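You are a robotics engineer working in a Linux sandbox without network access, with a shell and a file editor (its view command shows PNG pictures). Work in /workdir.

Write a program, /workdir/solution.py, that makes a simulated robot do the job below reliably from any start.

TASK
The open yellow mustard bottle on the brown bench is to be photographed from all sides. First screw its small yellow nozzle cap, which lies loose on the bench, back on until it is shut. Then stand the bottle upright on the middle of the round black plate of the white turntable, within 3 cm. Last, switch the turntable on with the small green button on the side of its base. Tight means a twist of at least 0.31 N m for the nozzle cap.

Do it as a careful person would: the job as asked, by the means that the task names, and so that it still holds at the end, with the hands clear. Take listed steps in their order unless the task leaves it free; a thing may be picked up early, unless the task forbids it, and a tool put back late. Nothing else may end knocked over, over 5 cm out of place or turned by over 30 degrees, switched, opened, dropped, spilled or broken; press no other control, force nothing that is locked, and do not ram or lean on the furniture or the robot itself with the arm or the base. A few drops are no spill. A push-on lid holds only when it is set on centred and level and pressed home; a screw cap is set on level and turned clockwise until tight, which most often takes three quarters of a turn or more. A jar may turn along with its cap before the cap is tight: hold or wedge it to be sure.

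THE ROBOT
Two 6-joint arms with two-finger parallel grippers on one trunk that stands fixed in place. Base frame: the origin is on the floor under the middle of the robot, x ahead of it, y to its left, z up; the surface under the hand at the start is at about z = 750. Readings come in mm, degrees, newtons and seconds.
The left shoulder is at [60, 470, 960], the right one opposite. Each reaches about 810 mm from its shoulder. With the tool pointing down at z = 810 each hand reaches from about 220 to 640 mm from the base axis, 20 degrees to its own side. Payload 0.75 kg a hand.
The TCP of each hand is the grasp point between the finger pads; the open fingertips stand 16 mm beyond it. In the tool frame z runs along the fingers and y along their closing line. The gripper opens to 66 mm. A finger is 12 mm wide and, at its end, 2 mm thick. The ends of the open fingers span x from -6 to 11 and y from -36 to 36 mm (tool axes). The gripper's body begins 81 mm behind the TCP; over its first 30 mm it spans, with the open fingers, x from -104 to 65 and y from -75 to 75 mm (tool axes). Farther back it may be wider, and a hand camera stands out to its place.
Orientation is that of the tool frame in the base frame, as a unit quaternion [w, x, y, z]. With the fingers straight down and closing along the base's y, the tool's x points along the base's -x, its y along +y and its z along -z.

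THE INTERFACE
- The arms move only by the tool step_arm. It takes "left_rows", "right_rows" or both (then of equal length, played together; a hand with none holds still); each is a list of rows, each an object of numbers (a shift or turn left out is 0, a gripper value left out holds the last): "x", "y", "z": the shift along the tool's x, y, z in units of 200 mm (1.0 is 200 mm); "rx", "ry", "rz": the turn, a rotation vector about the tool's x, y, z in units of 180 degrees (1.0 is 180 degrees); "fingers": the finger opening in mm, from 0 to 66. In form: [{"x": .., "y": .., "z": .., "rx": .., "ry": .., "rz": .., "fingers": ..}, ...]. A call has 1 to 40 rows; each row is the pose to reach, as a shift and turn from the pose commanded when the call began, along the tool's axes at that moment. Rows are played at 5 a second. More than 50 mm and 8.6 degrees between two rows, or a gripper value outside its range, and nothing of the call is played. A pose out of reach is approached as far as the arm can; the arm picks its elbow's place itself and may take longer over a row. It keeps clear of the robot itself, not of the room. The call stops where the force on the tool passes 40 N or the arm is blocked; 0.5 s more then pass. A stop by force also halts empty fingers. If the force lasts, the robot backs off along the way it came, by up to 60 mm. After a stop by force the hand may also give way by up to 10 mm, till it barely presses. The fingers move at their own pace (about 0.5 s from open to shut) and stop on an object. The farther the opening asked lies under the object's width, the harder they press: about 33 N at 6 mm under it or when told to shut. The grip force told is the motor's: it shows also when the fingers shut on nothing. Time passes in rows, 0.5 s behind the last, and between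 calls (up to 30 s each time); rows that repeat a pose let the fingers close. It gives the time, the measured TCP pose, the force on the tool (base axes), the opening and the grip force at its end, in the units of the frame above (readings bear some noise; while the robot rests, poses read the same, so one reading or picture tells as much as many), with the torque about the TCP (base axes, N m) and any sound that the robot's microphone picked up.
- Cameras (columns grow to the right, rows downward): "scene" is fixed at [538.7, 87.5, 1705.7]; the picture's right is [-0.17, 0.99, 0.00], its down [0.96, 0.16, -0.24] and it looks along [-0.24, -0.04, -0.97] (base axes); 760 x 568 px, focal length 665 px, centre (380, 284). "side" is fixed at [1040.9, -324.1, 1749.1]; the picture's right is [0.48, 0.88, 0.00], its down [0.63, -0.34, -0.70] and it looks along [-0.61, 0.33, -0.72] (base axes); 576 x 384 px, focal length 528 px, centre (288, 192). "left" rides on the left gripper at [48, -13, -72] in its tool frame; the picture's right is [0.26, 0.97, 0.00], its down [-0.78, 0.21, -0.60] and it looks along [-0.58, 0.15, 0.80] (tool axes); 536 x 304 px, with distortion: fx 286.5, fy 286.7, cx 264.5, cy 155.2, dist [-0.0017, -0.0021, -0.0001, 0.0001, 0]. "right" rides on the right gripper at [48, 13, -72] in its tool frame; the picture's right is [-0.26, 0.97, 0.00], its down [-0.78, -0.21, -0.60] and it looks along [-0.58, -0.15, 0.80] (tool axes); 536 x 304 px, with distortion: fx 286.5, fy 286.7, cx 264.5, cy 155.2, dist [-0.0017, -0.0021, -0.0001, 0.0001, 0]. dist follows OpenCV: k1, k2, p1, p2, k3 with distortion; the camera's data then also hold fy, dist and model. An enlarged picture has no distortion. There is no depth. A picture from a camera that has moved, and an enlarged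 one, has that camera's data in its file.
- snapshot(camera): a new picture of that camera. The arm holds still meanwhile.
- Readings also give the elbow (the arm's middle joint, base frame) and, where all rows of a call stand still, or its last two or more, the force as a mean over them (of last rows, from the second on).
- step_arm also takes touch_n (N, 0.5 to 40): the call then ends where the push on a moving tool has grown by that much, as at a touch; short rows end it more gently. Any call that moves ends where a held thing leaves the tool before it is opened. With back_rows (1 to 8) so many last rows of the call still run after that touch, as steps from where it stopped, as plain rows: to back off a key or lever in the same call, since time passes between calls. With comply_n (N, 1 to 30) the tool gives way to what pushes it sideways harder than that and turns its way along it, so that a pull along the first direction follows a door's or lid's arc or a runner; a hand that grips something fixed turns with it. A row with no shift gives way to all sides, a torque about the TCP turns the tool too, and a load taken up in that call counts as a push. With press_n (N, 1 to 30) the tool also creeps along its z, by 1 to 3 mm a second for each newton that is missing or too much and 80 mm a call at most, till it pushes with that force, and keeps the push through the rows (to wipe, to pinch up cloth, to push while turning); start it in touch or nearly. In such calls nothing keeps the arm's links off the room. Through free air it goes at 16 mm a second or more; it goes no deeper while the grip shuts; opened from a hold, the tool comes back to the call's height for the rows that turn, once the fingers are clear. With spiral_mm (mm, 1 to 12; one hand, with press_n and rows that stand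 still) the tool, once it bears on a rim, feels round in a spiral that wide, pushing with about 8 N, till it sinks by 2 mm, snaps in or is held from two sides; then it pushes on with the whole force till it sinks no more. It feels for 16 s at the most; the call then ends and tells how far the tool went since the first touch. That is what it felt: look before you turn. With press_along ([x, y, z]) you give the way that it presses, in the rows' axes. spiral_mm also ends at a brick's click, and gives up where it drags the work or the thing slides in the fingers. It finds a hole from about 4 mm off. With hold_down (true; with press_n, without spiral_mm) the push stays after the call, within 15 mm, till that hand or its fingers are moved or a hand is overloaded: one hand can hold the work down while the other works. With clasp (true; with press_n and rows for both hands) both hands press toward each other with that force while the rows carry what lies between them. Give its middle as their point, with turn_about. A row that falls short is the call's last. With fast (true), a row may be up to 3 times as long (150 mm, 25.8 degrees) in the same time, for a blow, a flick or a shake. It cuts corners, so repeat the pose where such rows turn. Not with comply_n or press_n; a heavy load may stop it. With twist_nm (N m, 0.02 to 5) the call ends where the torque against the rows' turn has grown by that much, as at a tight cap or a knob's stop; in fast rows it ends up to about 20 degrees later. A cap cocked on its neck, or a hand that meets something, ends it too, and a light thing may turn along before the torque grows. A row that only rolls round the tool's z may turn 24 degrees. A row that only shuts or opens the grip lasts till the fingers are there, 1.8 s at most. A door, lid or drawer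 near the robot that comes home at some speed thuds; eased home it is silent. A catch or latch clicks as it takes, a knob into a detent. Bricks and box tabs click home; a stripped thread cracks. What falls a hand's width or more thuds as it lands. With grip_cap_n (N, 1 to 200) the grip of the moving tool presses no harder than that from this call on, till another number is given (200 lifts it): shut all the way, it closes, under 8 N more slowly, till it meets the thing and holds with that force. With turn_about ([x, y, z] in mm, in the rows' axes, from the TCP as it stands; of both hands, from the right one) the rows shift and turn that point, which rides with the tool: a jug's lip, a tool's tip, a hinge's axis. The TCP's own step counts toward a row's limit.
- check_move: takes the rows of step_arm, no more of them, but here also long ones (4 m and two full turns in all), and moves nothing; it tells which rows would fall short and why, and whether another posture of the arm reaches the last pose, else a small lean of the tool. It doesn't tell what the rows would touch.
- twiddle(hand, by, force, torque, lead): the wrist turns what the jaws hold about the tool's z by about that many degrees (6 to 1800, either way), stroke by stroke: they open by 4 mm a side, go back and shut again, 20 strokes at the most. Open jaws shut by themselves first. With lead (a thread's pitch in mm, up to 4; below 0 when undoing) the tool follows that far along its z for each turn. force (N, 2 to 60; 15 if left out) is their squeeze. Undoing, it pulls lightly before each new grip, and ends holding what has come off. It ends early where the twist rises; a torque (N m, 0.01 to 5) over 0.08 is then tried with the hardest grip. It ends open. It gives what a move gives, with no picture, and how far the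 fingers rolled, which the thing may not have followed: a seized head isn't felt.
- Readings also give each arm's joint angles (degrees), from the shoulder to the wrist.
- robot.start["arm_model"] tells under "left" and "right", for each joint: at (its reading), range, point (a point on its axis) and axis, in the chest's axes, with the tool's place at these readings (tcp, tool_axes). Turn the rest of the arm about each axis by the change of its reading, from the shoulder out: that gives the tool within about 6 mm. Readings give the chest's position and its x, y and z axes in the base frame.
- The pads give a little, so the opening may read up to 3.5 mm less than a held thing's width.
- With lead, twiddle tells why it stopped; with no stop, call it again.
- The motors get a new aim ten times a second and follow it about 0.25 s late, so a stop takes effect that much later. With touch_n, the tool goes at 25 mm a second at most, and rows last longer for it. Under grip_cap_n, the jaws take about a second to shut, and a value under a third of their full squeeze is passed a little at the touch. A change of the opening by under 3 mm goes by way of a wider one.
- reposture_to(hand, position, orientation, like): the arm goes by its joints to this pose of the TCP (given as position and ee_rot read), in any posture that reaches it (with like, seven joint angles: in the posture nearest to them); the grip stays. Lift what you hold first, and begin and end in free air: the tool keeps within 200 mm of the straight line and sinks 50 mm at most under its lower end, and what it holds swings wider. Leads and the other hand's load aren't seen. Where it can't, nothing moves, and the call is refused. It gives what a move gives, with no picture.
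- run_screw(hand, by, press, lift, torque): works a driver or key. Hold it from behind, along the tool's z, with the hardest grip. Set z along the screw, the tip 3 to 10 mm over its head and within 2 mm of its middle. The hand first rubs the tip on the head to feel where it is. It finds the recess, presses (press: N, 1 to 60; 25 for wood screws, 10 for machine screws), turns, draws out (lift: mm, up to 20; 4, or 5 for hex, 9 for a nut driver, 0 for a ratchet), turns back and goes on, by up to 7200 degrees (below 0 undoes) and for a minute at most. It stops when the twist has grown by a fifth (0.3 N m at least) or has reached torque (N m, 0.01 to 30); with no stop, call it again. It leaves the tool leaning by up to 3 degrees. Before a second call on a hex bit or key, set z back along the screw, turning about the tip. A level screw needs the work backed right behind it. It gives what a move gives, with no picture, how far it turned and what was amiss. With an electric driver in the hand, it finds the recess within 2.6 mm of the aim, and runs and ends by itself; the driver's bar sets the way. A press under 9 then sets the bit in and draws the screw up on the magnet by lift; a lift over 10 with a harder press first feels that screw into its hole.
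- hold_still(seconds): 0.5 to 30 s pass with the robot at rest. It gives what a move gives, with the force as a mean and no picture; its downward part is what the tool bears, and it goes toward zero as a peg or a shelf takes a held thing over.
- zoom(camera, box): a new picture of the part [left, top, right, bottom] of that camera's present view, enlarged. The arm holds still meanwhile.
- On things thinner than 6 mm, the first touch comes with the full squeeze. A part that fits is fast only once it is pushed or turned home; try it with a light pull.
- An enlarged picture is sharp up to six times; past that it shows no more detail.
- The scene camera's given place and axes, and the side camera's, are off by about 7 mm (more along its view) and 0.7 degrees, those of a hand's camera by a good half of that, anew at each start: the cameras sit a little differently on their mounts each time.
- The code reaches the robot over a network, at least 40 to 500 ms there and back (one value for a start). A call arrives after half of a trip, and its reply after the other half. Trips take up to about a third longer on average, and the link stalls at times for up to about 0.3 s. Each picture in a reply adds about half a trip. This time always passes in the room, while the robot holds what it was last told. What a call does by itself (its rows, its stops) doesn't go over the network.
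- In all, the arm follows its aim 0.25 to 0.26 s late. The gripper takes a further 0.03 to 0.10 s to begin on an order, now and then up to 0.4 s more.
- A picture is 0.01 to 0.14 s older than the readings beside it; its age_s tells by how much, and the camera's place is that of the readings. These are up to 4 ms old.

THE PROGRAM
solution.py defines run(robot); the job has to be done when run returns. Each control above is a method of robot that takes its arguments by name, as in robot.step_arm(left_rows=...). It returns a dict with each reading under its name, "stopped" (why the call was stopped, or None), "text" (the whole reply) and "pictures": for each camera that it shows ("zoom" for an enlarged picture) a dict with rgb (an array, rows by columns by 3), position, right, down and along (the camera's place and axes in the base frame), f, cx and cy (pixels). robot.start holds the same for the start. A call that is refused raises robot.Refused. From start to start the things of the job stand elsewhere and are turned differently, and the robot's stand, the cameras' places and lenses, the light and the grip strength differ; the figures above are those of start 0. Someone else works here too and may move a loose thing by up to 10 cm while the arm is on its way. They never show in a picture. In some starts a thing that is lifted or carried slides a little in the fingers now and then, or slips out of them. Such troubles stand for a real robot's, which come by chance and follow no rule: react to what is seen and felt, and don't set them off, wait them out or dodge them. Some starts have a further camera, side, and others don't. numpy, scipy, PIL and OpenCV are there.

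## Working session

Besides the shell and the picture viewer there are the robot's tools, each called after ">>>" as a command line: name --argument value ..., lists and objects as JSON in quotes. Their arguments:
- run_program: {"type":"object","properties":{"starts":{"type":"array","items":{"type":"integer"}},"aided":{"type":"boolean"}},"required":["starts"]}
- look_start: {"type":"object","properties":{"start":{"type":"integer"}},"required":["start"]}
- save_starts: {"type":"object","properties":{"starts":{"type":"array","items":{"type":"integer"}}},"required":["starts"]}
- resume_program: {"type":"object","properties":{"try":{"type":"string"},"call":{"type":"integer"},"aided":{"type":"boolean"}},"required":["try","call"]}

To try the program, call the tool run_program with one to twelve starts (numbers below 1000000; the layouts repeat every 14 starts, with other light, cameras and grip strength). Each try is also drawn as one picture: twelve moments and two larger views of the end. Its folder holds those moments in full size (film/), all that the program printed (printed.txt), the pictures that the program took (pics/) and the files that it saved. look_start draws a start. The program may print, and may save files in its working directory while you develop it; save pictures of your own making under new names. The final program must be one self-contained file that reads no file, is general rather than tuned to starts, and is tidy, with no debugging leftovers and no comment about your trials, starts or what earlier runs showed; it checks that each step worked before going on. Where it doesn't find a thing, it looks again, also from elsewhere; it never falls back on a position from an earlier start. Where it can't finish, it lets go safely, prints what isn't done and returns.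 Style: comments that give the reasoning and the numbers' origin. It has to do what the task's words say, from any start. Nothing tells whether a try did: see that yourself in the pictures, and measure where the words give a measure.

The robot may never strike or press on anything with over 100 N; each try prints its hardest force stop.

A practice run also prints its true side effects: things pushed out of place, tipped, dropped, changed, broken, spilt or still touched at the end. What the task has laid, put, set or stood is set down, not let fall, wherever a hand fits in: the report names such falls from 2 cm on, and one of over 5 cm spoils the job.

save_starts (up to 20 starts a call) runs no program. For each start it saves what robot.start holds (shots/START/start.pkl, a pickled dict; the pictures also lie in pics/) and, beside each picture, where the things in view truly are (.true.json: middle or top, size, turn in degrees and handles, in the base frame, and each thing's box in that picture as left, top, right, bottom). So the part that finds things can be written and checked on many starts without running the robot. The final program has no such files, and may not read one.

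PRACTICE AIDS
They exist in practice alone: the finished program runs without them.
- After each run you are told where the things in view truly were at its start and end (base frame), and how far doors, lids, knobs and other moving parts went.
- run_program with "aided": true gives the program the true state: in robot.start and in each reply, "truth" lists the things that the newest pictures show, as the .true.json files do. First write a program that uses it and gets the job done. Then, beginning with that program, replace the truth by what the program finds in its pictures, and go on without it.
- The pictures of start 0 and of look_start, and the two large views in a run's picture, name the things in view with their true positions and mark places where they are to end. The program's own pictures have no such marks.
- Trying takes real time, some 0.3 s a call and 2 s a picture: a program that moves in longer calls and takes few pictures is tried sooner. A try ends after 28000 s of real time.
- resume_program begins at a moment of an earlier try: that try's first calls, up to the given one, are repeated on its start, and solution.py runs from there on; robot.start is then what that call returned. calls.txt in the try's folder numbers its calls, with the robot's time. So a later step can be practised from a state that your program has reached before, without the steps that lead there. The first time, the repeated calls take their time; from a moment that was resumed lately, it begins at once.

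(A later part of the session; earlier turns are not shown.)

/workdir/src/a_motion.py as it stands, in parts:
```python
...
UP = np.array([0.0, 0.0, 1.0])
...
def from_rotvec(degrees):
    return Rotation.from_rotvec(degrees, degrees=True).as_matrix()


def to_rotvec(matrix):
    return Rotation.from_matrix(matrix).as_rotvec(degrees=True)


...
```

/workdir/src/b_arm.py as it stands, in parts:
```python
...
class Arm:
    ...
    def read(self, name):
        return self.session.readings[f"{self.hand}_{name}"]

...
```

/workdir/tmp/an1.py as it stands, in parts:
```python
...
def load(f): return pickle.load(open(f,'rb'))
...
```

View /workdir/tmp/v.png

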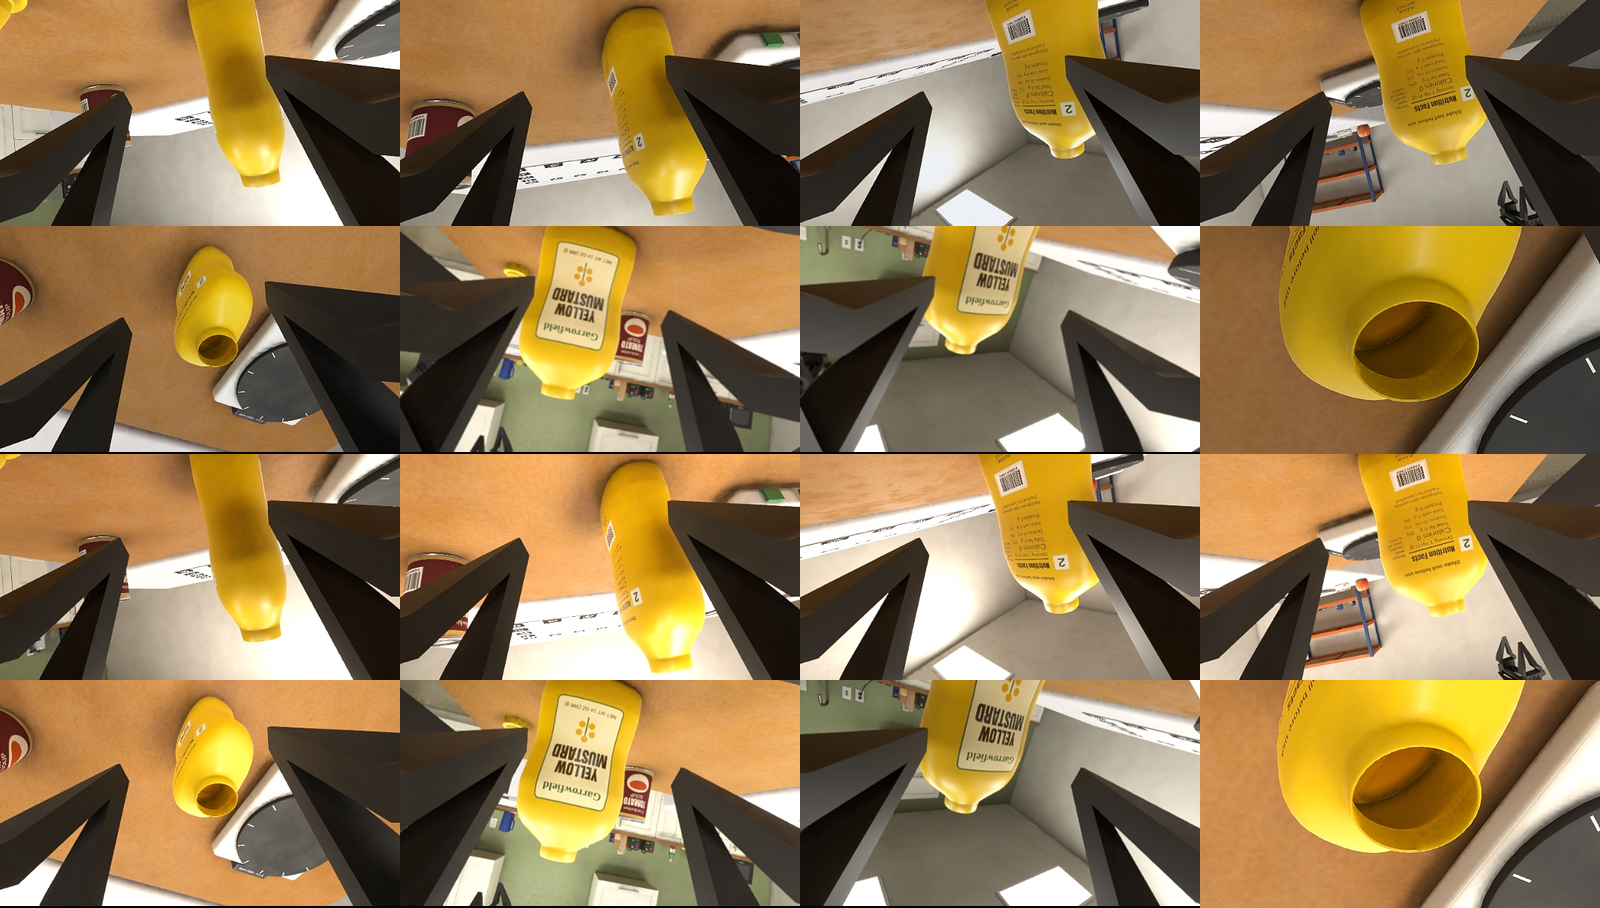

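```bash
cd /workdir; cat > src/c_vision.py <<'E'


# ---------------------------------------------------------------- pictures

class View:
    """A picture with its camera; pixel (0, 0) covers the square from 0 to 1."""

    def __init__(self, picture, shift=(0.0, 0.0, 0.0)):
        self.rgb = np.asarray(picture["rgb"], np.float32)
        self.size = np.array(self.rgb.shape[1::-1])
        self.axes = np.stack([picture["right"], picture["down"], picture["along"]], axis=1).astype(float)
        self.origin = np.asarray(picture["position"], float) + shift
        self.f = np.array([picture["f"], picture.get("fy", picture["f"])], float)
        self.centre = np.array([picture["cx"], picture["cy"]], float)
        self.k1, self.k2 = picture["dist"][:2] if picture.get("dist") is not None else (0.0, 0.0)

    def stretch(self, flat):
        r2 = np.minimum((flat**2).sum(-1, keepdims=True), 2.0)
        return 1 + self.k1 * r2 + self.k2 * r2**2

    def project(self, points):
        local = (points - self.origin) @ self.axes
        flat = local[..., :2] / np.maximum(local[..., 2:], 1.0)
        return self.centre + self.f * flat * self.stretch(flat)

    def rays(self, pixels):
        flat = (np.asarray(pixels, float) - self.centre) / self.f
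        flat = flat / self.stretch(flat / self.stretch(flat))
        rays = np.concatenate([flat, np.ones_like(flat[..., :1])], axis=-1) @ self.axes.T
        return rays / np.linalg.norm(rays, axis=-1, keepdims=True)

    def at_height(self, pixels, z):
        rays = self.rays(pixels)
        return self.origin + rays * (z - self.origin[2]) / np.minimum(rays[..., 2:], -1e-3)

    def scale(self, point):
        """Pixels per mm at that point."""
        return self.f[0] / max((point - self.origin) @ self.axes[:, 2], 1.0)

    def shows(self, points, margin=0.0):
        pixels = self.project(points)
        return ((pixels > margin) & (pixels < self.size - margin)).all(-1)

    def yellowness(self):
        """Green above the mean of red and blue: near zero on brown, white, grey and black, however bright."""
        return self.rgb @ np.array([-0.5, 1.0, -0.5], np.float32)

    def yellow(self):
        """Yellow plastic has a yellowness of 0.25 to 0.35 of its brightness, the bench under 0.06."""
        red, green, blue = cv2.GaussianBlur(self.rgb, (0, 0), 0.7).transpose(2, 0, 1)
        mask = (green - (red + blue) / 2 > 0.14 * red) & (red > 0.92 * green) & (red > 45)
        return cv2.morphologyEx(mask.astype(np.uint8), cv2.MORPH_OPEN, np.ones((3, 3), np.uint8))


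def sample(image, pixels):
    """The image's values at these places, which must have two or three axes."""
    places = np.asarray(pixels, np.float32).reshape(len(pixels), -1, 2) - 0.5
    values = cv2.remap(image, places, None, cv2.INTER_LINEAR, borderMode=cv2.BORDER_REPLICATE)
    return values.reshape(np.shape(pixels)[:-1] + image.shape[2:])


def blobs(mask, least):
    """The outer contours of the mask's parts of at least that area, largest first."""
    found = cv2.findContours(mask, cv2.RETR_EXTERNAL, cv2.CHAIN_APPROX_NONE)[0]
    return sorted((c for c in found if cv2.contourArea(c) >= least), key=cv2.contourArea, reverse=True)


def outline(view, contour, count=160):
    """Points on a yellow blob's own edge, to a fraction of a pixel; not where a finger or the frame cuts it."""
    ring = contour[:, 0].astype(float) + 0.5
    tangent = np.roll(ring, -3, axis=0) - np.roll(ring, 3, axis=0)
    outward = tangent[:, ::-1] * [-1, 1] / np.maximum(np.linalg.norm(tangent, axis=1, keepdims=True), 1e-6)
    pick = np.unique(np.linspace(0, len(ring) - 1, count).astype(int))
    ring, outward = ring[pick], outward[pick]
    steps = np.linspace(-3.5, 4.5, 33)
    across = ring[:, None] + steps[:, None] * outward[:, None]
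    profile = sample(view.yellowness(), across)
    inside, outside = profile[:, :6].mean(1), profile[:, -6:].mean(1)
    share = np.clip((profile - outside[:, None]) / np.maximum(inside - outside, 1.0)[:, None], 0, 1)
    points = ring + (steps[0] + (share.sum(1) - 0.5) * (steps[1] - steps[0]))[:, None] * outward
    light = sample(view.rgb, across[:, [0, -4]]).max(-1)
    free = light[:, 1] > 0.42 * light[:, 0]  # the black fingers are under 0.35 as bright as the plastic
    return points[free & (inside - outside > 10) & ((ring > 4) & (ring < view.size - 4)).all(1)]


# ---------------------------------------------------------------- shapes

class Solid:
    """A union of upright parts, each given as rows of height, half length, half width and squareness."""

    def __init__(self, *parts):
        self.parts = [np.array(part, float).T for part in parts]
        self.height = max(part[0, -1] for part in self.parts)
        self.radius = np.hypot(self.height / 2, max(part[1].max() for part in self.parts))

    def distance(self, points):
        """Roughly the distance outside the surface; zero exactly on it."""
        x, y, z = abs(points[..., 0]) + 1e-6, abs(points[..., 1]) + 1e-6, points[..., 2]
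        radius, nearest = np.hypot(x, y), np.inf
        for heights, *columns in self.parts:
            length, width, power = (np.interp(z, heights, column) for column in columns)
            side = radius * (1 - ((x / length) ** power + (y / width) ** power) ** (-1 / power))
            nearest = np.minimum(nearest, np.maximum(side, np.maximum(heights[0] - z, z - heights[-1])))
        return nearest

    def graze(self, pose, origin, rays):
        """How far each ray passes outside the solid (below zero: through it)."""
        start, rays = (origin - pose[0]) @ pose[1], rays @ pose[1]
        depth, span = rays @ (UP * self.height / 2 - start), self.radius
        for count in (33, 9, 7):
            depths = depth[:, None] + np.linspace(-span, span, count)
            distance = self.distance(start + depths[..., None] * rays[:, None])
            depth, span = depths[np.arange(len(rays)), distance.argmin(1)], 2 * span / (count - 1)
        return distance.min(1)


def round_part(*rows):
    return [(z, radius, radius, 2.0) for z, radius in rows]
E
cat > tmp/shape1.py <<'E'
import sys,glob,pickle,time
exec(open('src/a_motion.py').read()+open('src/c_vision.py').read())
np.set_printoptions(suppress=True, linewidth=200, precision=2)
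from scipy.sparse import lil_matrix
views=[]
for r in ('011_start21','012_start7','012_start35'):
    for f in sorted(glob.glob(f'runs/{r}/b_*.pkl'))+[f'runs/{r}/neck.pkl']:
        v=View(pickle.load(open(f,'rb'))['pic']); bl=blobs(v.yellow(),500); pts=outline(v,bl[0],220); views.append((f,v,pts,v.rays(pts)))
Z=np.array([0,3,8,16,28,42,56,70,84,98,110,120,128,135,141,146,149.])
a0=np.array([36,40,43,45,45.5,44,41,40,41,44,45,43,38,31,24,18,17.]); b0=np.array([20,23,25,27,27.5,27,26,26,26,27,27,26,24,22,19,17,17.])
NZ=[0,40,80,120,135,149]; n0=np.array([2.6,2.6,2.6,2.5,2.2,2.0])
def solid(s):
    n=len(Z); return Solid(np.c_[Z,s[:n],s[n:2*n],np.interp(Z,NZ,s[2*n:2*n+6])],round_part((100,s[-1]),(160,s[-1])))
def pose(x): return np.array([391,-55,750.])+UP*80+x[:3]-from_rotvec(x[3:])@UP*80,from_rotvec(x[3:])
s=np.r_[a0,b0,n0,15.5]; X=np.zeros((len(views),6))
def res(s,x,k): return solid(s).graze(pose(x),views[k][1].origin,views[k][3])
def fitposes(sc):
    for k in range(len(views)):
        fixed='sc' in views[k][0] or 'side' in views[k][0]
        W=np.r_[np.ones(3)/12,np.ones(3)/(0.7 if fixed else 2.5)]
        X[k]=least_squares(lambda x:np.r_[res(s,x,k),x*W],X[k],loss='cauchy',f_scale=sc,diff_step=None,x_scale=1,max_nfev=15,jac=lambda x:np.stack([(np.r_[res(s,x+d,k),(x+d)*W]-np.r_[res(s,x-d,k),(x-d)*W])/.1 for d in np.eye(6)*.05],1)).x
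fitposes(8); fitposes(2)
n=len(Z)
for it in range(12):
    ns=len(s); H=np.zeros((ns+6*len(views),)*2); g=np.zeros(len(H)); allr=[]
    for k in range(len(views)):
        r=res(s,X[k],k); allr.append(r); w=1/(1+(r/(1 if it<5 else .4))**2)
        J=np.stack([(res(s+d,X[k],k)-r)/.05 for d in np.eye(ns)*.05]+[(res(s,X[k]+d,k)-r)/.05 for d in np.eye(6)*.05],1)
        idx=np.r_[:ns,ns+6*k:ns+6*k+6]; H[np.ix_(idx,idx)]+=J.T@(J*w[:,None]); g[idx]+=J.T@(r*w)
        fixed='sc' in views[k][0] or 'side' in views[k][0]
        W=np.r_[np.ones(3)/12,np.ones(3)/(0.7 if fixed else 2.5)]**2; H[idx[ns:],idx[ns:]]+=W; g[idx[ns:]]+=W*X[k]
    H[np.arange(ns),np.arange(ns)]+=np.r_[np.ones(2*n)*.3,np.ones(6)*10,.3]
    d=-np.linalg.solve(H,g); s=s+d[:ns]; X+=d[ns:].reshape(-1,6)
    print(it,np.median(abs(np.concatenate(allr))))
print(np.c_[Z,s[:n],s[n:2*n],np.interp(Z,NZ,s[2*n:2*n+6])],s[-1])
for k in range(len(views)): print(views[k][0][5:],len(allr[k]),X[k],np.percentile(abs(allr[k]),[50,90]))
pickle.dump((s,X),open('tmp/shape1.pkl','wb'))
E
time python3 tmp/shape1.py
```

```text
0 0.5721716676619906
1 0.42076769593789426
2 0.318105886090231
3 0.2766556986571241
4 0.2309908617201258
5 0.22307242850839124
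6 0.19607679180523208
7 0.18513404067866288
8 0.18152062205014907
9 0.1722090770473653
10 0.1651131421989913
11 0.16044340318438935
[[  0.    39.33  20.58   2.87]
 [  3.    42.12  24.63   2.87]
 [  8.    43.04  25.66   2.87]
 [ 16.    44.11  25.63   2.87]
 [ 28.    44.14  25.8    2.87]
 [ 42.    42.79  24.93   2.87]
 [ 56.    40.97  24.12   2.85]
 [ 70.    40.2   23.85   2.84]
 [ 84.    41.45  24.91   2.82]
 [ 98.    43.58  25.35   2.77]
 [110.    43.71  26.16   2.74]
 [120.    42.41  25.35   2.71]
 [128.    40.09  23.97   2.7 ]
 [135.    36.08  21.51   2.7 ]
 [141.    29.07  18.91   2.32]
 [146.    21.88  17.25   2.01]
 [149.    17.94  16.75   1.82]] 15.119181541490889
011_start21/b_00.pkl 161 [-193.35  -37.63  -37.53  -25.08   -0.72   -0.46] [0.05 0.1 ]
011_start21/b_01.pkl 172 [-18.9   26.25   6.7   -1.86   0.61   4.67] [ 0.22 10.39]
011_start21/b_02.pkl 94 [-106.78 -152.17  -88.28   -3.51  -11.58    0.23] [0.1  0.17]
011_start21/b_03.pkl 136 [-19.08  -7.74 -16.13  -2.91  -2.75   0.27] [0.15 0.55]
011_start21/b_04.pkl 218 [ 4.57  6.65  4.44 -1.2  -4.04  2.08] [0.13 4.83]
011_start21/b_05.pkl 107 [-9.65  9.44  2.37 -3.01 -0.55 -1.29] [ 1.09 31.89]
011_start21/b_scene.pkl 210 [ 4.37 26.66  8.98  1.36  0.24 -0.78] [0.25 0.95]
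011_start21/b_side.pkl 196 [ 7.55 -5.19 13.05  0.49  0.33  0.6 ] [0.12 0.5 ]
011_start21/neck.pkl 135 [ 1.23  5.78  8.16  0.62 -3.44  3.41] [0.13 0.53]
012_start7/b_00.pkl 138 [-13.76  26.47   4.84  -0.58   1.15   2.79] [0.23 0.72]
012_start7/b_01.pkl 146 [-21.68  19.74   3.58  -0.84  -1.09   3.33] [ 0.22 15.08]
012_start7/b_02.pkl 86 [-32.02  19.01  -8.25   0.45  -1.64   1.06] [ 4.82 16.13]
012_start7/b_03.pkl 137 [-15.36 -11.73 -19.51  -3.19  -2.51   0.35] [0.12 0.45]
012_start7/b_04.pkl 194 [ 2.78  0.12  4.12 -1.01 -4.25  2.27] [0.12 0.59]
012_start7/b_05.pkl 104 [-5.38 23.61 20.77 -0.41 -0.05  0.13] [ 4.85 47.14]
012_start7/b_06.pkl 98 [-106.3   154.84  -99.81    0.56    7.9    -0.11] [0.05 0.14]
012_start7/b_scene.pkl 205 [-18.65   7.63  34.47   0.31   0.97   0.14] [0.11 1.02]
012_start7/b_side.pkl 162 [15.36 -5.99 11.94 -0.29  0.24 -0.01] [0.19 5.33]
012_start7/neck.pkl 139 [ 1.15  0.61  6.45  0.97 -4.14  2.28] [0.14 0.6 ]
012_start35/b_00.pkl 173 [-14.14  25.21   5.09  -0.86   1.12   3.41] [0.17 0.6 ]
012_start35/b_01.pkl 170 [-16.11  22.14   4.57  -3.6    4.35   5.74] [ 0.53 15.1 ]
012_start35/b_02.pkl 85 [-28.41  24.19   2.93  -2.1   -1.56   0.09] [0.41 4.76]
012_start35/b_03.pkl 136 [-15.49  -8.15 -18.55  -2.99  -2.96  -0.05] [ 0.2  11.56]
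012_start35/b_04.pkl 220 [ 5.3   1.5   2.21 -1.46 -3.94  2.24] [0.14 4.43]
012_start35/b_05.pkl 110 [-6.56 10.87 15.42 -0.67  1.29  0.44] [ 6.34 50.04]
012_start35/b_06.pkl 115 [-107.41  159.18  -99.04    1.34    8.18   -0.24] [0.06 0.13]
012_start35/b_scene.pkl 203 [-13.12 -12.65  20.59   0.25   0.53   0.18] [0.11 0.89]
012_start35/b_side.pkl 215 [16.32 13.09 16.12 -0.02  0.23 -0.14] [ 0.31 25.83]
012_start35/neck.pkl 128 [ 2.72  1.4   5.17  0.64 -3.65  3.06] [0.13 1.05]
real	0m17.834s
user	0m17.705s
sys	0m0.188s
```

```bash
cd /workdir; python3 - <<'E'
s=open('src/c_vision.py').read()
s=s.replace('''        """How far each ray passes outside the solid (below zero: through it)."""''','''        """By what angle (radians) each ray passes outside the solid; below zero it goes through it."""''')
s=s.replace("        return distance.min(1)\n","        return distance.min(1) / np.maximum(depth, 40.0)\n")
s=s.replace('''    free = light[:, 1] > 0.42 * light[:, 0]  # the black fingers are under 0.35 as bright as the plastic
''','''    free = light[:, 1] > 0.3 * light[:, 0]  # the black fingers are mostly under a third as bright as the plastic
''')
s+='''

def moved(pose, change, height):
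    """The pose shifted by change[:3] and turned by change[3:] about its axis' point at that height."""
    axes = from_rotvec(change[3:]) @ pose[1]
    return pose[0] + change[:3] + height * (pose[1][:, 2] - axes[:, 2]), axes


def robust_fit(misses, start, doubt, scales, inner=1.0):
    """Gauss-Newton on misses (px) with a Cauchy loss of falling scale, held to zero by a prior of spread `doubt`.

    Misses below zero are judged on `inner` times that scale.
    """
    x, prior = np.array(start, float), 1 / np.asarray(doubt, float) ** 2
    for scale in scales:
        miss = misses(x)
        slope = np.stack([(misses(x + step) - miss) / 0.1 for step in 0.1 * np.eye(len(x))], axis=1)
        # Neighbouring edge points err together, so each counts as a tenth of a measurement.
        weight = 0.1 / (scale**2 + (miss / np.where(miss < 0, inner, 1.0)) ** 2)
        x -= np.linalg.solve(slope.T @ (slope * weight[:, None]) + np.diag(prior), slope.T @ (weight * miss) + prior * x)
    return x


def fit_outline(view, solid, points, guess, doubt, start=np.zeros(6)):
    """The solid's pose whose silhouette runs through the points, and the share of them that it meets."""
    rays = view.rays(points)

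    def misses(change):
        return view.f[0] * solid.graze(moved(guess, change, solid.height / 2), view.origin, rays)

    # Labels, glare and fingers only ever bite into the outline, so points inside it are trusted less.
    per_mm = view.scale(guess[0] + guess[1][:, 2] * solid.height / 2)
    scales = np.maximum(per_mm * np.array([12, 9, 6, 4, 3, 2, 1.5, 1, 0.7, 0.5, 0.4, 0.4, 0.4]), 0.6)
    change = robust_fit(misses, start, doubt, scales, inner=0.6)
    return moved(guess, change, solid.height / 2), np.mean(abs(misses(change)) < 2.5 * scales[-1])
'''
open('src/c_vision.py','w').write(s)
E
cat > tmp/shape1.py <<'E'
import sys,glob,pickle,time
exec(open('src/a_motion.py').read()+open('src/c_vision.py').read())
np.set_printoptions(suppress=True, linewidth=200, precision=2)
views=[]
for r in ('011_start21','012_start7','012_start35'):
    for f in sorted(glob.glob(f'runs/{r}/b_*.pkl'))+[f'runs/{r}/neck.pkl']:
        v=View(pickle.load(open(f,'rb'))['pic']); bl=blobs(v.yellow(),500); pts=outline(v,bl[0],300); views.append((f,v,pts,v.rays(pts)))
Z=np.array([0,3,8,16,28,42,56,70,84,98,110,120,128,135,141,146,149.])
NZ=[0,40,80,120,135,149]; n=len(Z)
def solid(s):
    return Solid(np.c_[Z,s[:n],s[n:2*n],np.interp(Z,NZ,s[2*n:2*n+6])],round_part((100,s[-1]),(160,s[-1])))
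G=(np.array([391,-55,750.]),np.eye(3))
s,_=pickle.load(open('tmp/shape1.pkl','rb')); s[:2*n]*=1.03; X=np.zeros((len(views),6))
def res(s,x,k): return solid(s).graze(moved(G,x,80),views[k][1].origin,views[k][3])*views[k][1].f[0]/views[k][1].scale(G[0]+UP*80)
def doubt(k): return np.r_[np.ones(3)*20,np.ones(3)*(0.7 if 'sc' in views[k][0] or 'side' in views[k][0] else 3)]
for k in range(len(views)):
    P,q=fit_outline(views[k][1],solid(s),views[k][2],G,doubt(k)); X[k]=np.r_[P[0]+80*P[1][:,2]-G[0]-80*UP,to_rotvec(P[1])]
for it in range(14):
    ns=len(s); H=np.zeros((ns+6*len(views),)*2); g=np.zeros(len(H)); allr=[]
    for k in range(len(views)):
        r=res(s,X[k],k); allr.append(r); sc=(1 if it<5 else .4); w=1/(sc**2+r**2)*.3
        J=np.stack([(res(s+d,X[k],k)-r)/.05 for d in np.eye(ns)*.05]+[(res(s,X[k]+d,k)-r)/.05 for d in np.eye(6)*.05],1)
        idx=np.r_[:ns,ns+6*k:ns+6*k+6]; H[np.ix_(idx,idx)]+=J.T@(J*w[:,None]); g[idx]+=J.T@(r*w)
        W=1/doubt(k)**2; H[idx[ns:],idx[ns:]]+=W; g[idx[ns:]]+=W*X[k]
    H[np.arange(ns),np.arange(ns)]+=np.r_[np.ones(2*n)*.3,np.ones(6)*10,.3]
    d=-np.linalg.solve(H,g); s=s+d[:ns]; X+=d[ns:].reshape(-1,6)
print(np.median(abs(np.concatenate(allr))))
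print(np.c_[Z,s[:n],s[n:2*n],np.interp(Z,NZ,s[2*n:2*n+6])],s[-1])
for k in range(len(views)): print(views[k][0][5:],len(allr[k]),X[k].round(1),np.percentile(abs(allr[k]),[50,75]))
pickle.dump((s,X),open('tmp/shape2.pkl','wb'))
E
time python3 tmp/shape1.py
```

```text
0.20066695641699545
[[  0.    42.23  23.21   2.86]
 [  3.    44.34  26.47   2.86]
 [  8.    45.29  23.92   2.85]
 [ 16.    45.56  26.32   2.85]
 [ 28.    45.3   26.41   2.84]
 [ 42.    43.65  25.39   2.83]
 [ 56.    41.87  24.6    2.85]
 [ 70.    41.62  24.42   2.87]
 [ 84.    43.32  24.65   2.87]
 [ 98.    45.06  26.31   2.81]
 [110.    44.57  26.33   2.76]
 [120.    43.3   25.89   2.72]
 [128.    40.91  24.31   2.72]
 [135.    36.79  21.77   2.72]
 [141.    29.05  19.15   2.33]
 [146.    21.99  17.59   2.  ]
 [149.    18.02  16.7    1.81]] 15.42340496512718
011_start21/b_00.pkl 235 [-11.2  31.5   7.9  -0.5   0.9   4.1] [0.21 0.56]
011_start21/b_01.pkl 252 [-16.8  27.6   7.   -1.5   0.1   5.9] [0.24 3.77]
011_start21/b_02.pkl 168 [-29.5  31.5   9.1  -3.   -0.8   1.2] [0.57 4.09]
011_start21/b_03.pkl 188 [-19.4  -1.5 -15.4  -3.6  -2.7   1.3] [0.12 0.23]
011_start21/b_04.pkl 298 [ 6.8  8.6  0.7 -1.3 -4.   1.8] [0.14 0.28]
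011_start21/b_05.pkl 154 [-10.8  -0.4  -0.6   0.2  -1.2  -1.6] [ 0.21 13.03]
011_start21/b_scene.pkl 293 [ 5.  27.2 -1.1  1.6 -0.5 -0.7] [0.19 0.45]
011_start21/b_side.pkl 268 [-2.2  2.3  1.   0.4  0.3  0.4] [0.12 0.21]
011_start21/neck.pkl 192 [ 6.6  8.3  0.4 -1.6 -3.3  1.5] [0.08 0.16]
012_start7/b_00.pkl 187 [-9.8 27.1  5.8 -0.5  1.4  4.4] [0.27 0.44]
012_start7/b_01.pkl 215 [-19.6  21.1   3.9  -0.5  -1.5   4.9] [0.26 4.74]
012_start7/b_02.pkl 149 [-23.   32.9   7.8  -1.5   1.    1.3] [ 4.97 14.5 ]
012_start7/b_03.pkl 227 [-15.5  -5.7 -19.   -3.7  -2.5   0.3] [0.17 0.43]
012_start7/b_04.pkl 271 [ 4.9  1.7  0.6 -1.1 -4.3  1.8] [0.09 0.2 ]
012_start7/b_05.pkl 152 [-6.2  8.3 -4.6  0.1 -1.1  0.6] [ 0.72 34.47]
012_start7/b_06.pkl 170 [ -8.5 -11.2  -7.2   2.   -1.6  -0.8] [23.18 32.99]
012_start7/b_scene.pkl 290 [-17.4   8.1  21.9   0.3   0.4   0. ] [0.1  0.26]
012_start7/b_side.pkl 219 [ 5.7 -3.  -1.2 -0.2  0.6 -0.2] [0.22 0.52]
012_start7/neck.pkl 196 [ 2.5  0.9  3.1 -0.5 -3.2  2.3] [0.09 0.23]
012_start35/b_00.pkl 255 [-9.4 25.9  6.2 -0.8  1.1  5.1] [0.2  0.41]
012_start35/b_01.pkl 244 [-15.6  22.8   4.1  -1.8   0.4   6.2] [0.28 8.92]
012_start35/b_02.pkl 181 [-17.6  33.7  14.2  -2.8   5.1  -0.1] [ 3.9  10.13]
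012_start35/b_03.pkl 212 [-15.6  -1.7 -17.9  -3.7  -2.9   0.4] [0.19 1.67]
012_start35/b_04.pkl 300 [ 7.5  3.2 -1.3 -1.5 -4.   2. ] [0.15 0.3 ]
012_start35/b_05.pkl 167 [-6.7 -1.7  3.8 -0.4 -0.4  0.7] [ 3.26 22.85]
012_start35/b_06.pkl 182 [ -4.  -13.   -8.4   1.   -0.9  -0.4] [25.05 39.09]
012_start35/b_scene.pkl 289 [-12.  -12.2   3.5  -0.5   0.1  -0.1] [0.09 0.19]
012_start35/b_side.pkl 294 [7.2 5.5 1.3 0.1 0.1 0. ] [0.23 5.95]
012_start35/neck.pkl 192 [ 4.4  1.8  1.5 -1.1 -2.6  3.1] [0.1  0.25]
real	0m20.415s
user	0m20.486s
sys	0m0.098s
```

```bash
cd /workdir && ls -la . src tmp runs
```

```text
.:
total 52
drwxr-xr-x  8 agent agent  4096 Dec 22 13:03 .
drwxr-xr-x 22 root  root   4096 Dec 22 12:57 ..
drwxr-xr-x  2 agent agent  4096 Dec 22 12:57 pics
drwxr-xr-x 17 agent agent  4096 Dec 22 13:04 runs
drwxr-xr-x 22 agent agent  4096 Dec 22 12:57 shots
-rw-r--r--  1 agent agent 12736 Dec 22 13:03 solution.py
drwxr-xr-x  2 agent agent  4096 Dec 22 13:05 src
drwxr-xr-x  3 agent agent  4096 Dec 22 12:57 start0
drwxr-xr-x  2 agent agent  4096 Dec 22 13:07 tmp

runs:
total 68
drwxr-xr-x 17 agent agent 4096 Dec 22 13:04 .
drwxr-xr-x  8 agent agent 4096 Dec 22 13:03 ..
drwxr-xr-x  2 agent agent 4096 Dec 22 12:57 002_start0
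drwxr-xr-x  2 agent agent 4096 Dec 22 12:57 003_start0
drwxr-xr-x  2 agent agent 4096 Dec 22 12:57 004_start6
drwxr-xr-x  2 agent agent 4096 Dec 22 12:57 004_start7
drwxr-xr-x  2 agent agent 4096 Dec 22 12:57 005_start7
drwxr-xr-x  2 agent agent 4096 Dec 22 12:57 006_start6
drwxr-xr-x  2 agent agent 4096 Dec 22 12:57 006_start7
drwxr-xr-x  2 agent agent 4096 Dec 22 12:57 007_start6
drwxr-xr-x  2 agent agent 4096 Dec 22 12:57 008_start6
drwxr-xr-x  2 agent agent 4096 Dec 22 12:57 009_start6
drwxr-xr-x  2 agent agent 4096 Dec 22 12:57 010_start7
drwxr-xr-x  2 agent agent 4096 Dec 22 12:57 011_start21
drwxr-xr-x  2 agent agent 4096 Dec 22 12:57 011_start7
drwxr-xr-x  4 agent agent 4096 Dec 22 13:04 012_start35
drwxr-xr-x  4 agent agent 4096 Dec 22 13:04 012_start7

src:
total 32
drwxr-xr-x 2 agent agent 4096 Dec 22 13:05 .
drwxr-xr-x 8 agent agent 4096 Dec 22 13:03 ..
-rw-r--r-- 1 agent agent 3377 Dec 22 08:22 a_motion.py
-rw-r--r-- 1 agent agent 6693 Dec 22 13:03 b_arm.py
-rw-r--r-- 1 agent agent 7901 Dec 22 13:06 c_vision.py
-rw-r--r-- 1 agent agent 1543 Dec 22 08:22 dev.py

tmp:
total 9228
drwxr-xr-x 2 agent agent    4096 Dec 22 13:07 .
drwxr-xr-x 8 agent agent    4096 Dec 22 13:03 ..
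-rw-r--r-- 1 agent agent    2680 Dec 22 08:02 an1.py
-rw-r--r-- 1 agent agent     691 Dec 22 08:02 an2.py
-rw-r--r-- 1 agent agent    1118 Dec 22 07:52 e1.py
-rw-r--r-- 1 agent agent    1708 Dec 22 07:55 e2.py
-rw-r--r-- 1 agent agent     501 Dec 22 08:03 e3.py
-rw-r--r-- 1 agent agent     634 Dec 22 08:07 e4.py
-rw-r--r-- 1 agent agent     540 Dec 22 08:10 e5.py
-rw-r--r-- 1 agent agent     355 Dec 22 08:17 e6.py
-rw-r--r-- 1 agent agent    1123 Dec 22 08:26 e7.py
-rw-r--r-- 1 agent agent    7831 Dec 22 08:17 lib0.py
-rw-r--r-- 1 agent agent 2106733 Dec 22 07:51 m0.png
-rw-r--r-- 1 agent agent 2134286 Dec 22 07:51 m1.png
-rw-r--r-- 1 agent agent 2176450 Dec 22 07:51 m2.png
-rw-r--r-- 1 agent agent 1044261 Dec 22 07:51 m3.png
-rw-r--r-- 1 agent agent     468 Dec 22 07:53 mont.py
-rw-r--r-- 1 agent agent    1908 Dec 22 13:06 shape1.pkl
-rw-r--r-- 1 agent agent    2099 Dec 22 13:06 shape1.py
-rw-r--r-- 1 agent agent    1942 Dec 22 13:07 shape2.pkl
-rw-r--r-- 1 agent agent     829 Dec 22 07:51 summ.py
-rw-r--r-- 1 agent agent 1904555 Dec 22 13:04 v.png
```

```bash
cd /workdir && cat src/a_motion.py src/b_arm.py
```

```text
import cv2
import numpy as np
from scipy.optimize import least_squares
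from scipy.spatial.transform import Rotation

# ---------------------------------------------------------------- frames

UP = np.array([0.0, 0.0, 1.0])
BENCH_Z = 750.0


def turn(axis, degrees):
    """Rotation matrix about the x (0), y (1) or z (2) axis."""
    c, s = np.cos(np.radians(degrees)), np.sin(np.radians(degrees))
    i, j = (axis + 1) % 3, (axis + 2) % 3
    m = np.eye(3)
    m[i, i], m[i, j], m[j, i], m[j, j] = c, -s, s, c
    return m


def from_rotvec(degrees):
    return Rotation.from_rotvec(degrees, degrees=True).as_matrix()


def to_rotvec(matrix):
    return Rotation.from_matrix(matrix).as_rotvec(degrees=True)


def swing(a, b):
    """The smallest rotation that takes direction a to direction b."""
    axis = np.cross(a, b)
    sine = np.linalg.norm(axis)
    return from_rotvec(axis / max(sine, 1e-12) * np.degrees(np.arctan2(sine, np.dot(a, b))))


def wrap(degrees, period=360.0):
    return (degrees + period / 2) % period - period / 2


def bearing(vector):
    return np.degrees(np.arctan2(vector[1], vector[0]))


def level(heading):
    """Horizontal unit vector of that heading."""
    return turn(2, heading)[:, 0]


def tool_axes(heading, pitch):
    """Tool pointing `pitch` below level along `heading`, closing sideways, camera underneath."""
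    return turn(2, heading) @ turn(1, pitch - 90) @ np.diag([-1.0, 1.0, -1.0])


# ---------------------------------------------------------------- arm kinematics

# Link lengths and the upper arm's crank are those of robot.start["arm_model"].
SHOULDER = {"left": np.array([60.0, 470.0, 960.0]), "right": np.array([60.0, -470.0, 960.0])}
SENSE = {"left": -1.0, "right": 1.0}
UPPER_ARM, FOREARM, HAND, CRANK = 305.9, 300.0, 199.7, 11.23
FLANGE = np.array([[0.0, 0.0, 1.0], [0.0, 1.0, 0.0], [-1.0, 0.0, 0.0]])


def forward(hand, q):
    """TCP pose for the joints base, shoulder, elbow, forearm roll, wrist pitch, wrist roll."""
    base = turn(2, SENSE[hand] * q[0])
    elbow = SHOULDER[hand] + UPPER_ARM * (base @ turn(1, q[1] + CRANK - 90))[:, 0]
    forearm = base @ turn(1, q[1] + q[2] - 90)
    axes = forearm @ turn(0, SENSE[hand] * q[3]) @ turn(1, q[4]) @ turn(0, SENSE[hand] * q[5]) @ FLANGE
    return elbow + FOREARM * forearm[:, 0] + HAND * axes[:, 2], axes


def inverse(hand, position, axes, near=None):
    """Joints for a TCP pose, the wrist nearest to `near`; out of reach the elbow comes out straight."""
    wrist = position - HAND * axes[:, 2] - SHOULDER[hand]
    bend = np.arccos(np.clip((wrist @ wrist - UPPER_ARM**2 - FOREARM**2) / (2 * UPPER_ARM * FOREARM), -1, 1))
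    rise = np.arctan2(wrist[2], np.hypot(*wrist[:2]))
    rise += np.arctan2(FOREARM * np.sin(bend), UPPER_ARM + FOREARM * np.cos(bend))
    heading, shoulder, elbow = bearing(wrist), 90 - CRANK - np.degrees(rise), np.degrees(bend) + CRANK
    m = (turn(2, heading) @ turn(1, shoulder + elbow - 90)).T @ axes @ FLANGE.T
    roll, spin = bearing([-m[2, 0], m[1, 0]]), bearing([m[0, 2], m[0, 1]])
    pitch = np.degrees(np.arccos(np.clip(m[0, 0], -1, 1)))
    s = SENSE[hand]
    options = [np.array([s * heading, shoulder, elbow, s * wrap(roll + flip), sign * pitch, s * wrap(spin + flip)])
               for flip, sign in ((0, 1), (180, -1))]
    return min(options, key=lambda q: abs(q[3] - (0.0 if near is None else near[3])))


# ---------------------------------------------------------------- moving an arm

# Friction lets each joint rest anywhere in a band round its command. These are the bands' half widths in
# degrees, found by reversing one joint at a time; the shoulder's is worth 9 mm of height at the hand.
HALF_BAND = np.array([0.18, 1.0, 0.5, 0.15, 0.3, 0.15])


class Session:
    """The robot and its newest readings."""

    def __init__(self, robot):
        self.robot = robot
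        self.readings = robot.start

    def call(self, control, **arguments):
        reply = getattr(self.robot, control)(**arguments)
        if "left_position" in reply:
            self.readings = reply
        return reply


class Arm:
    """One arm, moved to poses as its motors read them, with the joints' friction allowed for."""

    def __init__(self, session, hand):
        self.session, self.hand = session, hand
        self.command = self.pose
        # The middle of each joint's band, as command minus reading; learnt anew from every move.
        self.sag = np.array([0.0, -1.0, -0.3, 0.0, 0.0, 0.0])

    def read(self, name):
        return self.session.readings[f"{self.hand}_{name}"]

    @property
    def pose(self):
        w, x, y, z = self.read("ee_rot")
        return np.array(self.read("position")), Rotation.from_quat([x, y, z, w]).as_matrix()

    @property
    def joints(self):
        return inverse(self.hand, *self.pose, near=np.delete(self.read("joint angles"), 2))

    @property
    def lag(self):
        q = self.joints
        return wrap(inverse(self.hand, *self.command, near=q) - q)

    def play(self, poses, fingers=None, **options):
        """Command these poses as rows; returns why the call was stopped, or None."""
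        path = [self.command]
        for position, orientation in poses:
            start, start_axes = path[-1]
            twist = to_rotvec(orientation @ start_axes.T)
            count = 1 + int(max(np.linalg.norm(position - start) / 48, np.linalg.norm(twist) / 8.3))  # a row's limits
            path += [(start + share * (position - start), from_rotvec(share * twist) @ start_axes)
                     for share in np.arange(1, count + 1) / count]
        for first in range(1, len(path), 20):  # 20 rows turn less than the 180 degrees that a rotation vector holds
            origin, axes = self.command
            rows = []
            for position, orientation in path[first:first + 20]:
                shift, twist = axes.T @ (position - origin) / 200, to_rotvec(axes.T @ orientation) / 180
                rows.append(dict(zip(("x", "y", "z", "rx", "ry", "rz"), map(float, (*shift, *twist)))))
                if fingers is not None:
                    rows[-1]["fingers"] = float(fingers)
            stopped = self.session.call("step_arm", **{f"{self.hand}_rows": rows}, **options)["stopped"]
            if stopped:
                self.command = self.pose
                return stopped
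            self.command = (position, orientation)
        return None

    def move(self, position, axes, step=30.0, **options):
        """Go in a straight line, `step` mm a row, each joint's command led by its friction band."""
        start, start_axes = self.pose
        twist = to_rotvec(axes @ start_axes.T)
        count = int(max(2, np.ceil(np.linalg.norm(position - start) / step), np.ceil(np.linalg.norm(twist) / 5)))
        q = before = self.joints
        side = np.clip((self.lag - self.sag) / HALF_BAND, -1, 1)
        poses = []
        for share in np.arange(1, count + 1) / count:
            ahead = inverse(self.hand, start + share * (position - start), from_rotvec(share * twist) @ start_axes, q)
            side = np.clip(side + wrap(ahead - q) / HALF_BAND, -1, 1)
            q = ahead
            poses.append(forward(self.hand, q + self.sag + side * HALF_BAND))
        stopped = self.play(poses + poses[-1:], **options)
        if not stopped:
            self.learn(before)
        return stopped

    def learn(self, before):
        """A joint that has just slid rests at its band's edge, which tells where the band lies."""
        q, lag = self.joints, self.lag
        moved = wrap(q - before)
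        sag = np.where(abs(moved) > 1.0, lag - np.sign(moved) * HALF_BAND, self.sag)
        self.sag = np.clip(sag, lag - 1.3 * HALF_BAND, lag + 1.3 * HALF_BAND)
        if abs(q[4]) < 15:  # with the wrist straight its two rolls cannot be told apart
            self.sag[[3, 5]] = 0.0

    def nudge(self, shift, twist=(0.0, 0.0, 0.0), **options):
        """Shift and turn the command itself (base axes): small steps that do not jerk a stuck joint loose."""
        origin, axes = self.command
        count = int(max(2, np.ceil(np.linalg.norm(shift) / 6), np.ceil(np.linalg.norm(twist) / 3)))
        poses = [(origin + share * np.asarray(shift), from_rotvec(share * np.asarray(twist)) @ axes)
                 for share in np.arange(1, count + 1) / count]
        return self.play(poses + poses[-1:], **options)

    def settle(self, position, axes, across=1.5, height=4.0, tries=5):
        """Nudge until the reading is within these many mm of the pose, sideways and in height."""
        for _ in range(tries):
            at, at_axes = self.pose
            miss, twist = position - at, to_rotvec(axes @ at_axes.T)
            if abs(miss[2]) <= height:
                if np.hypot(*miss[:2]) <= across and np.linalg.norm(twist) < 1.0:
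                    return
                miss[2] = 0.0
            if self.nudge(miss, twist):
                return

    def relax(self):
        """Command the middle of every joint's band, so the arm neither pushes nor moves when it lets go."""
        goal, goal_axes = forward(self.hand, self.joints + self.sag)
        return self.nudge(goal - self.command[0], to_rotvec(goal_axes @ self.command[1].T))

    def repose(self, position, axes):
        """Swing by the joints to a pose in free air."""
        x, y, z, w = Rotation.from_matrix(axes).as_quat()
        like, before = np.insert(inverse(self.hand, position, axes), 2, 0.0), self.joints
        stopped = self.session.call("reposture_to", hand=self.hand, position=[float(v) for v in position],
                                    orientation=[float(v) for v in (w, x, y, z)], like=[float(v) for v in like])["stopped"]
        self.command = self.pose if stopped else (np.array(position, float), axes)
        if not stopped:
            self.learn(before)
        return stopped

    def fingers(self, opening, **options):
        """Set the opening and wait for it; returns the opening reached."""
        self.play([self.command] * 4, fingers=opening, **options)
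        return self.read("opening")
```

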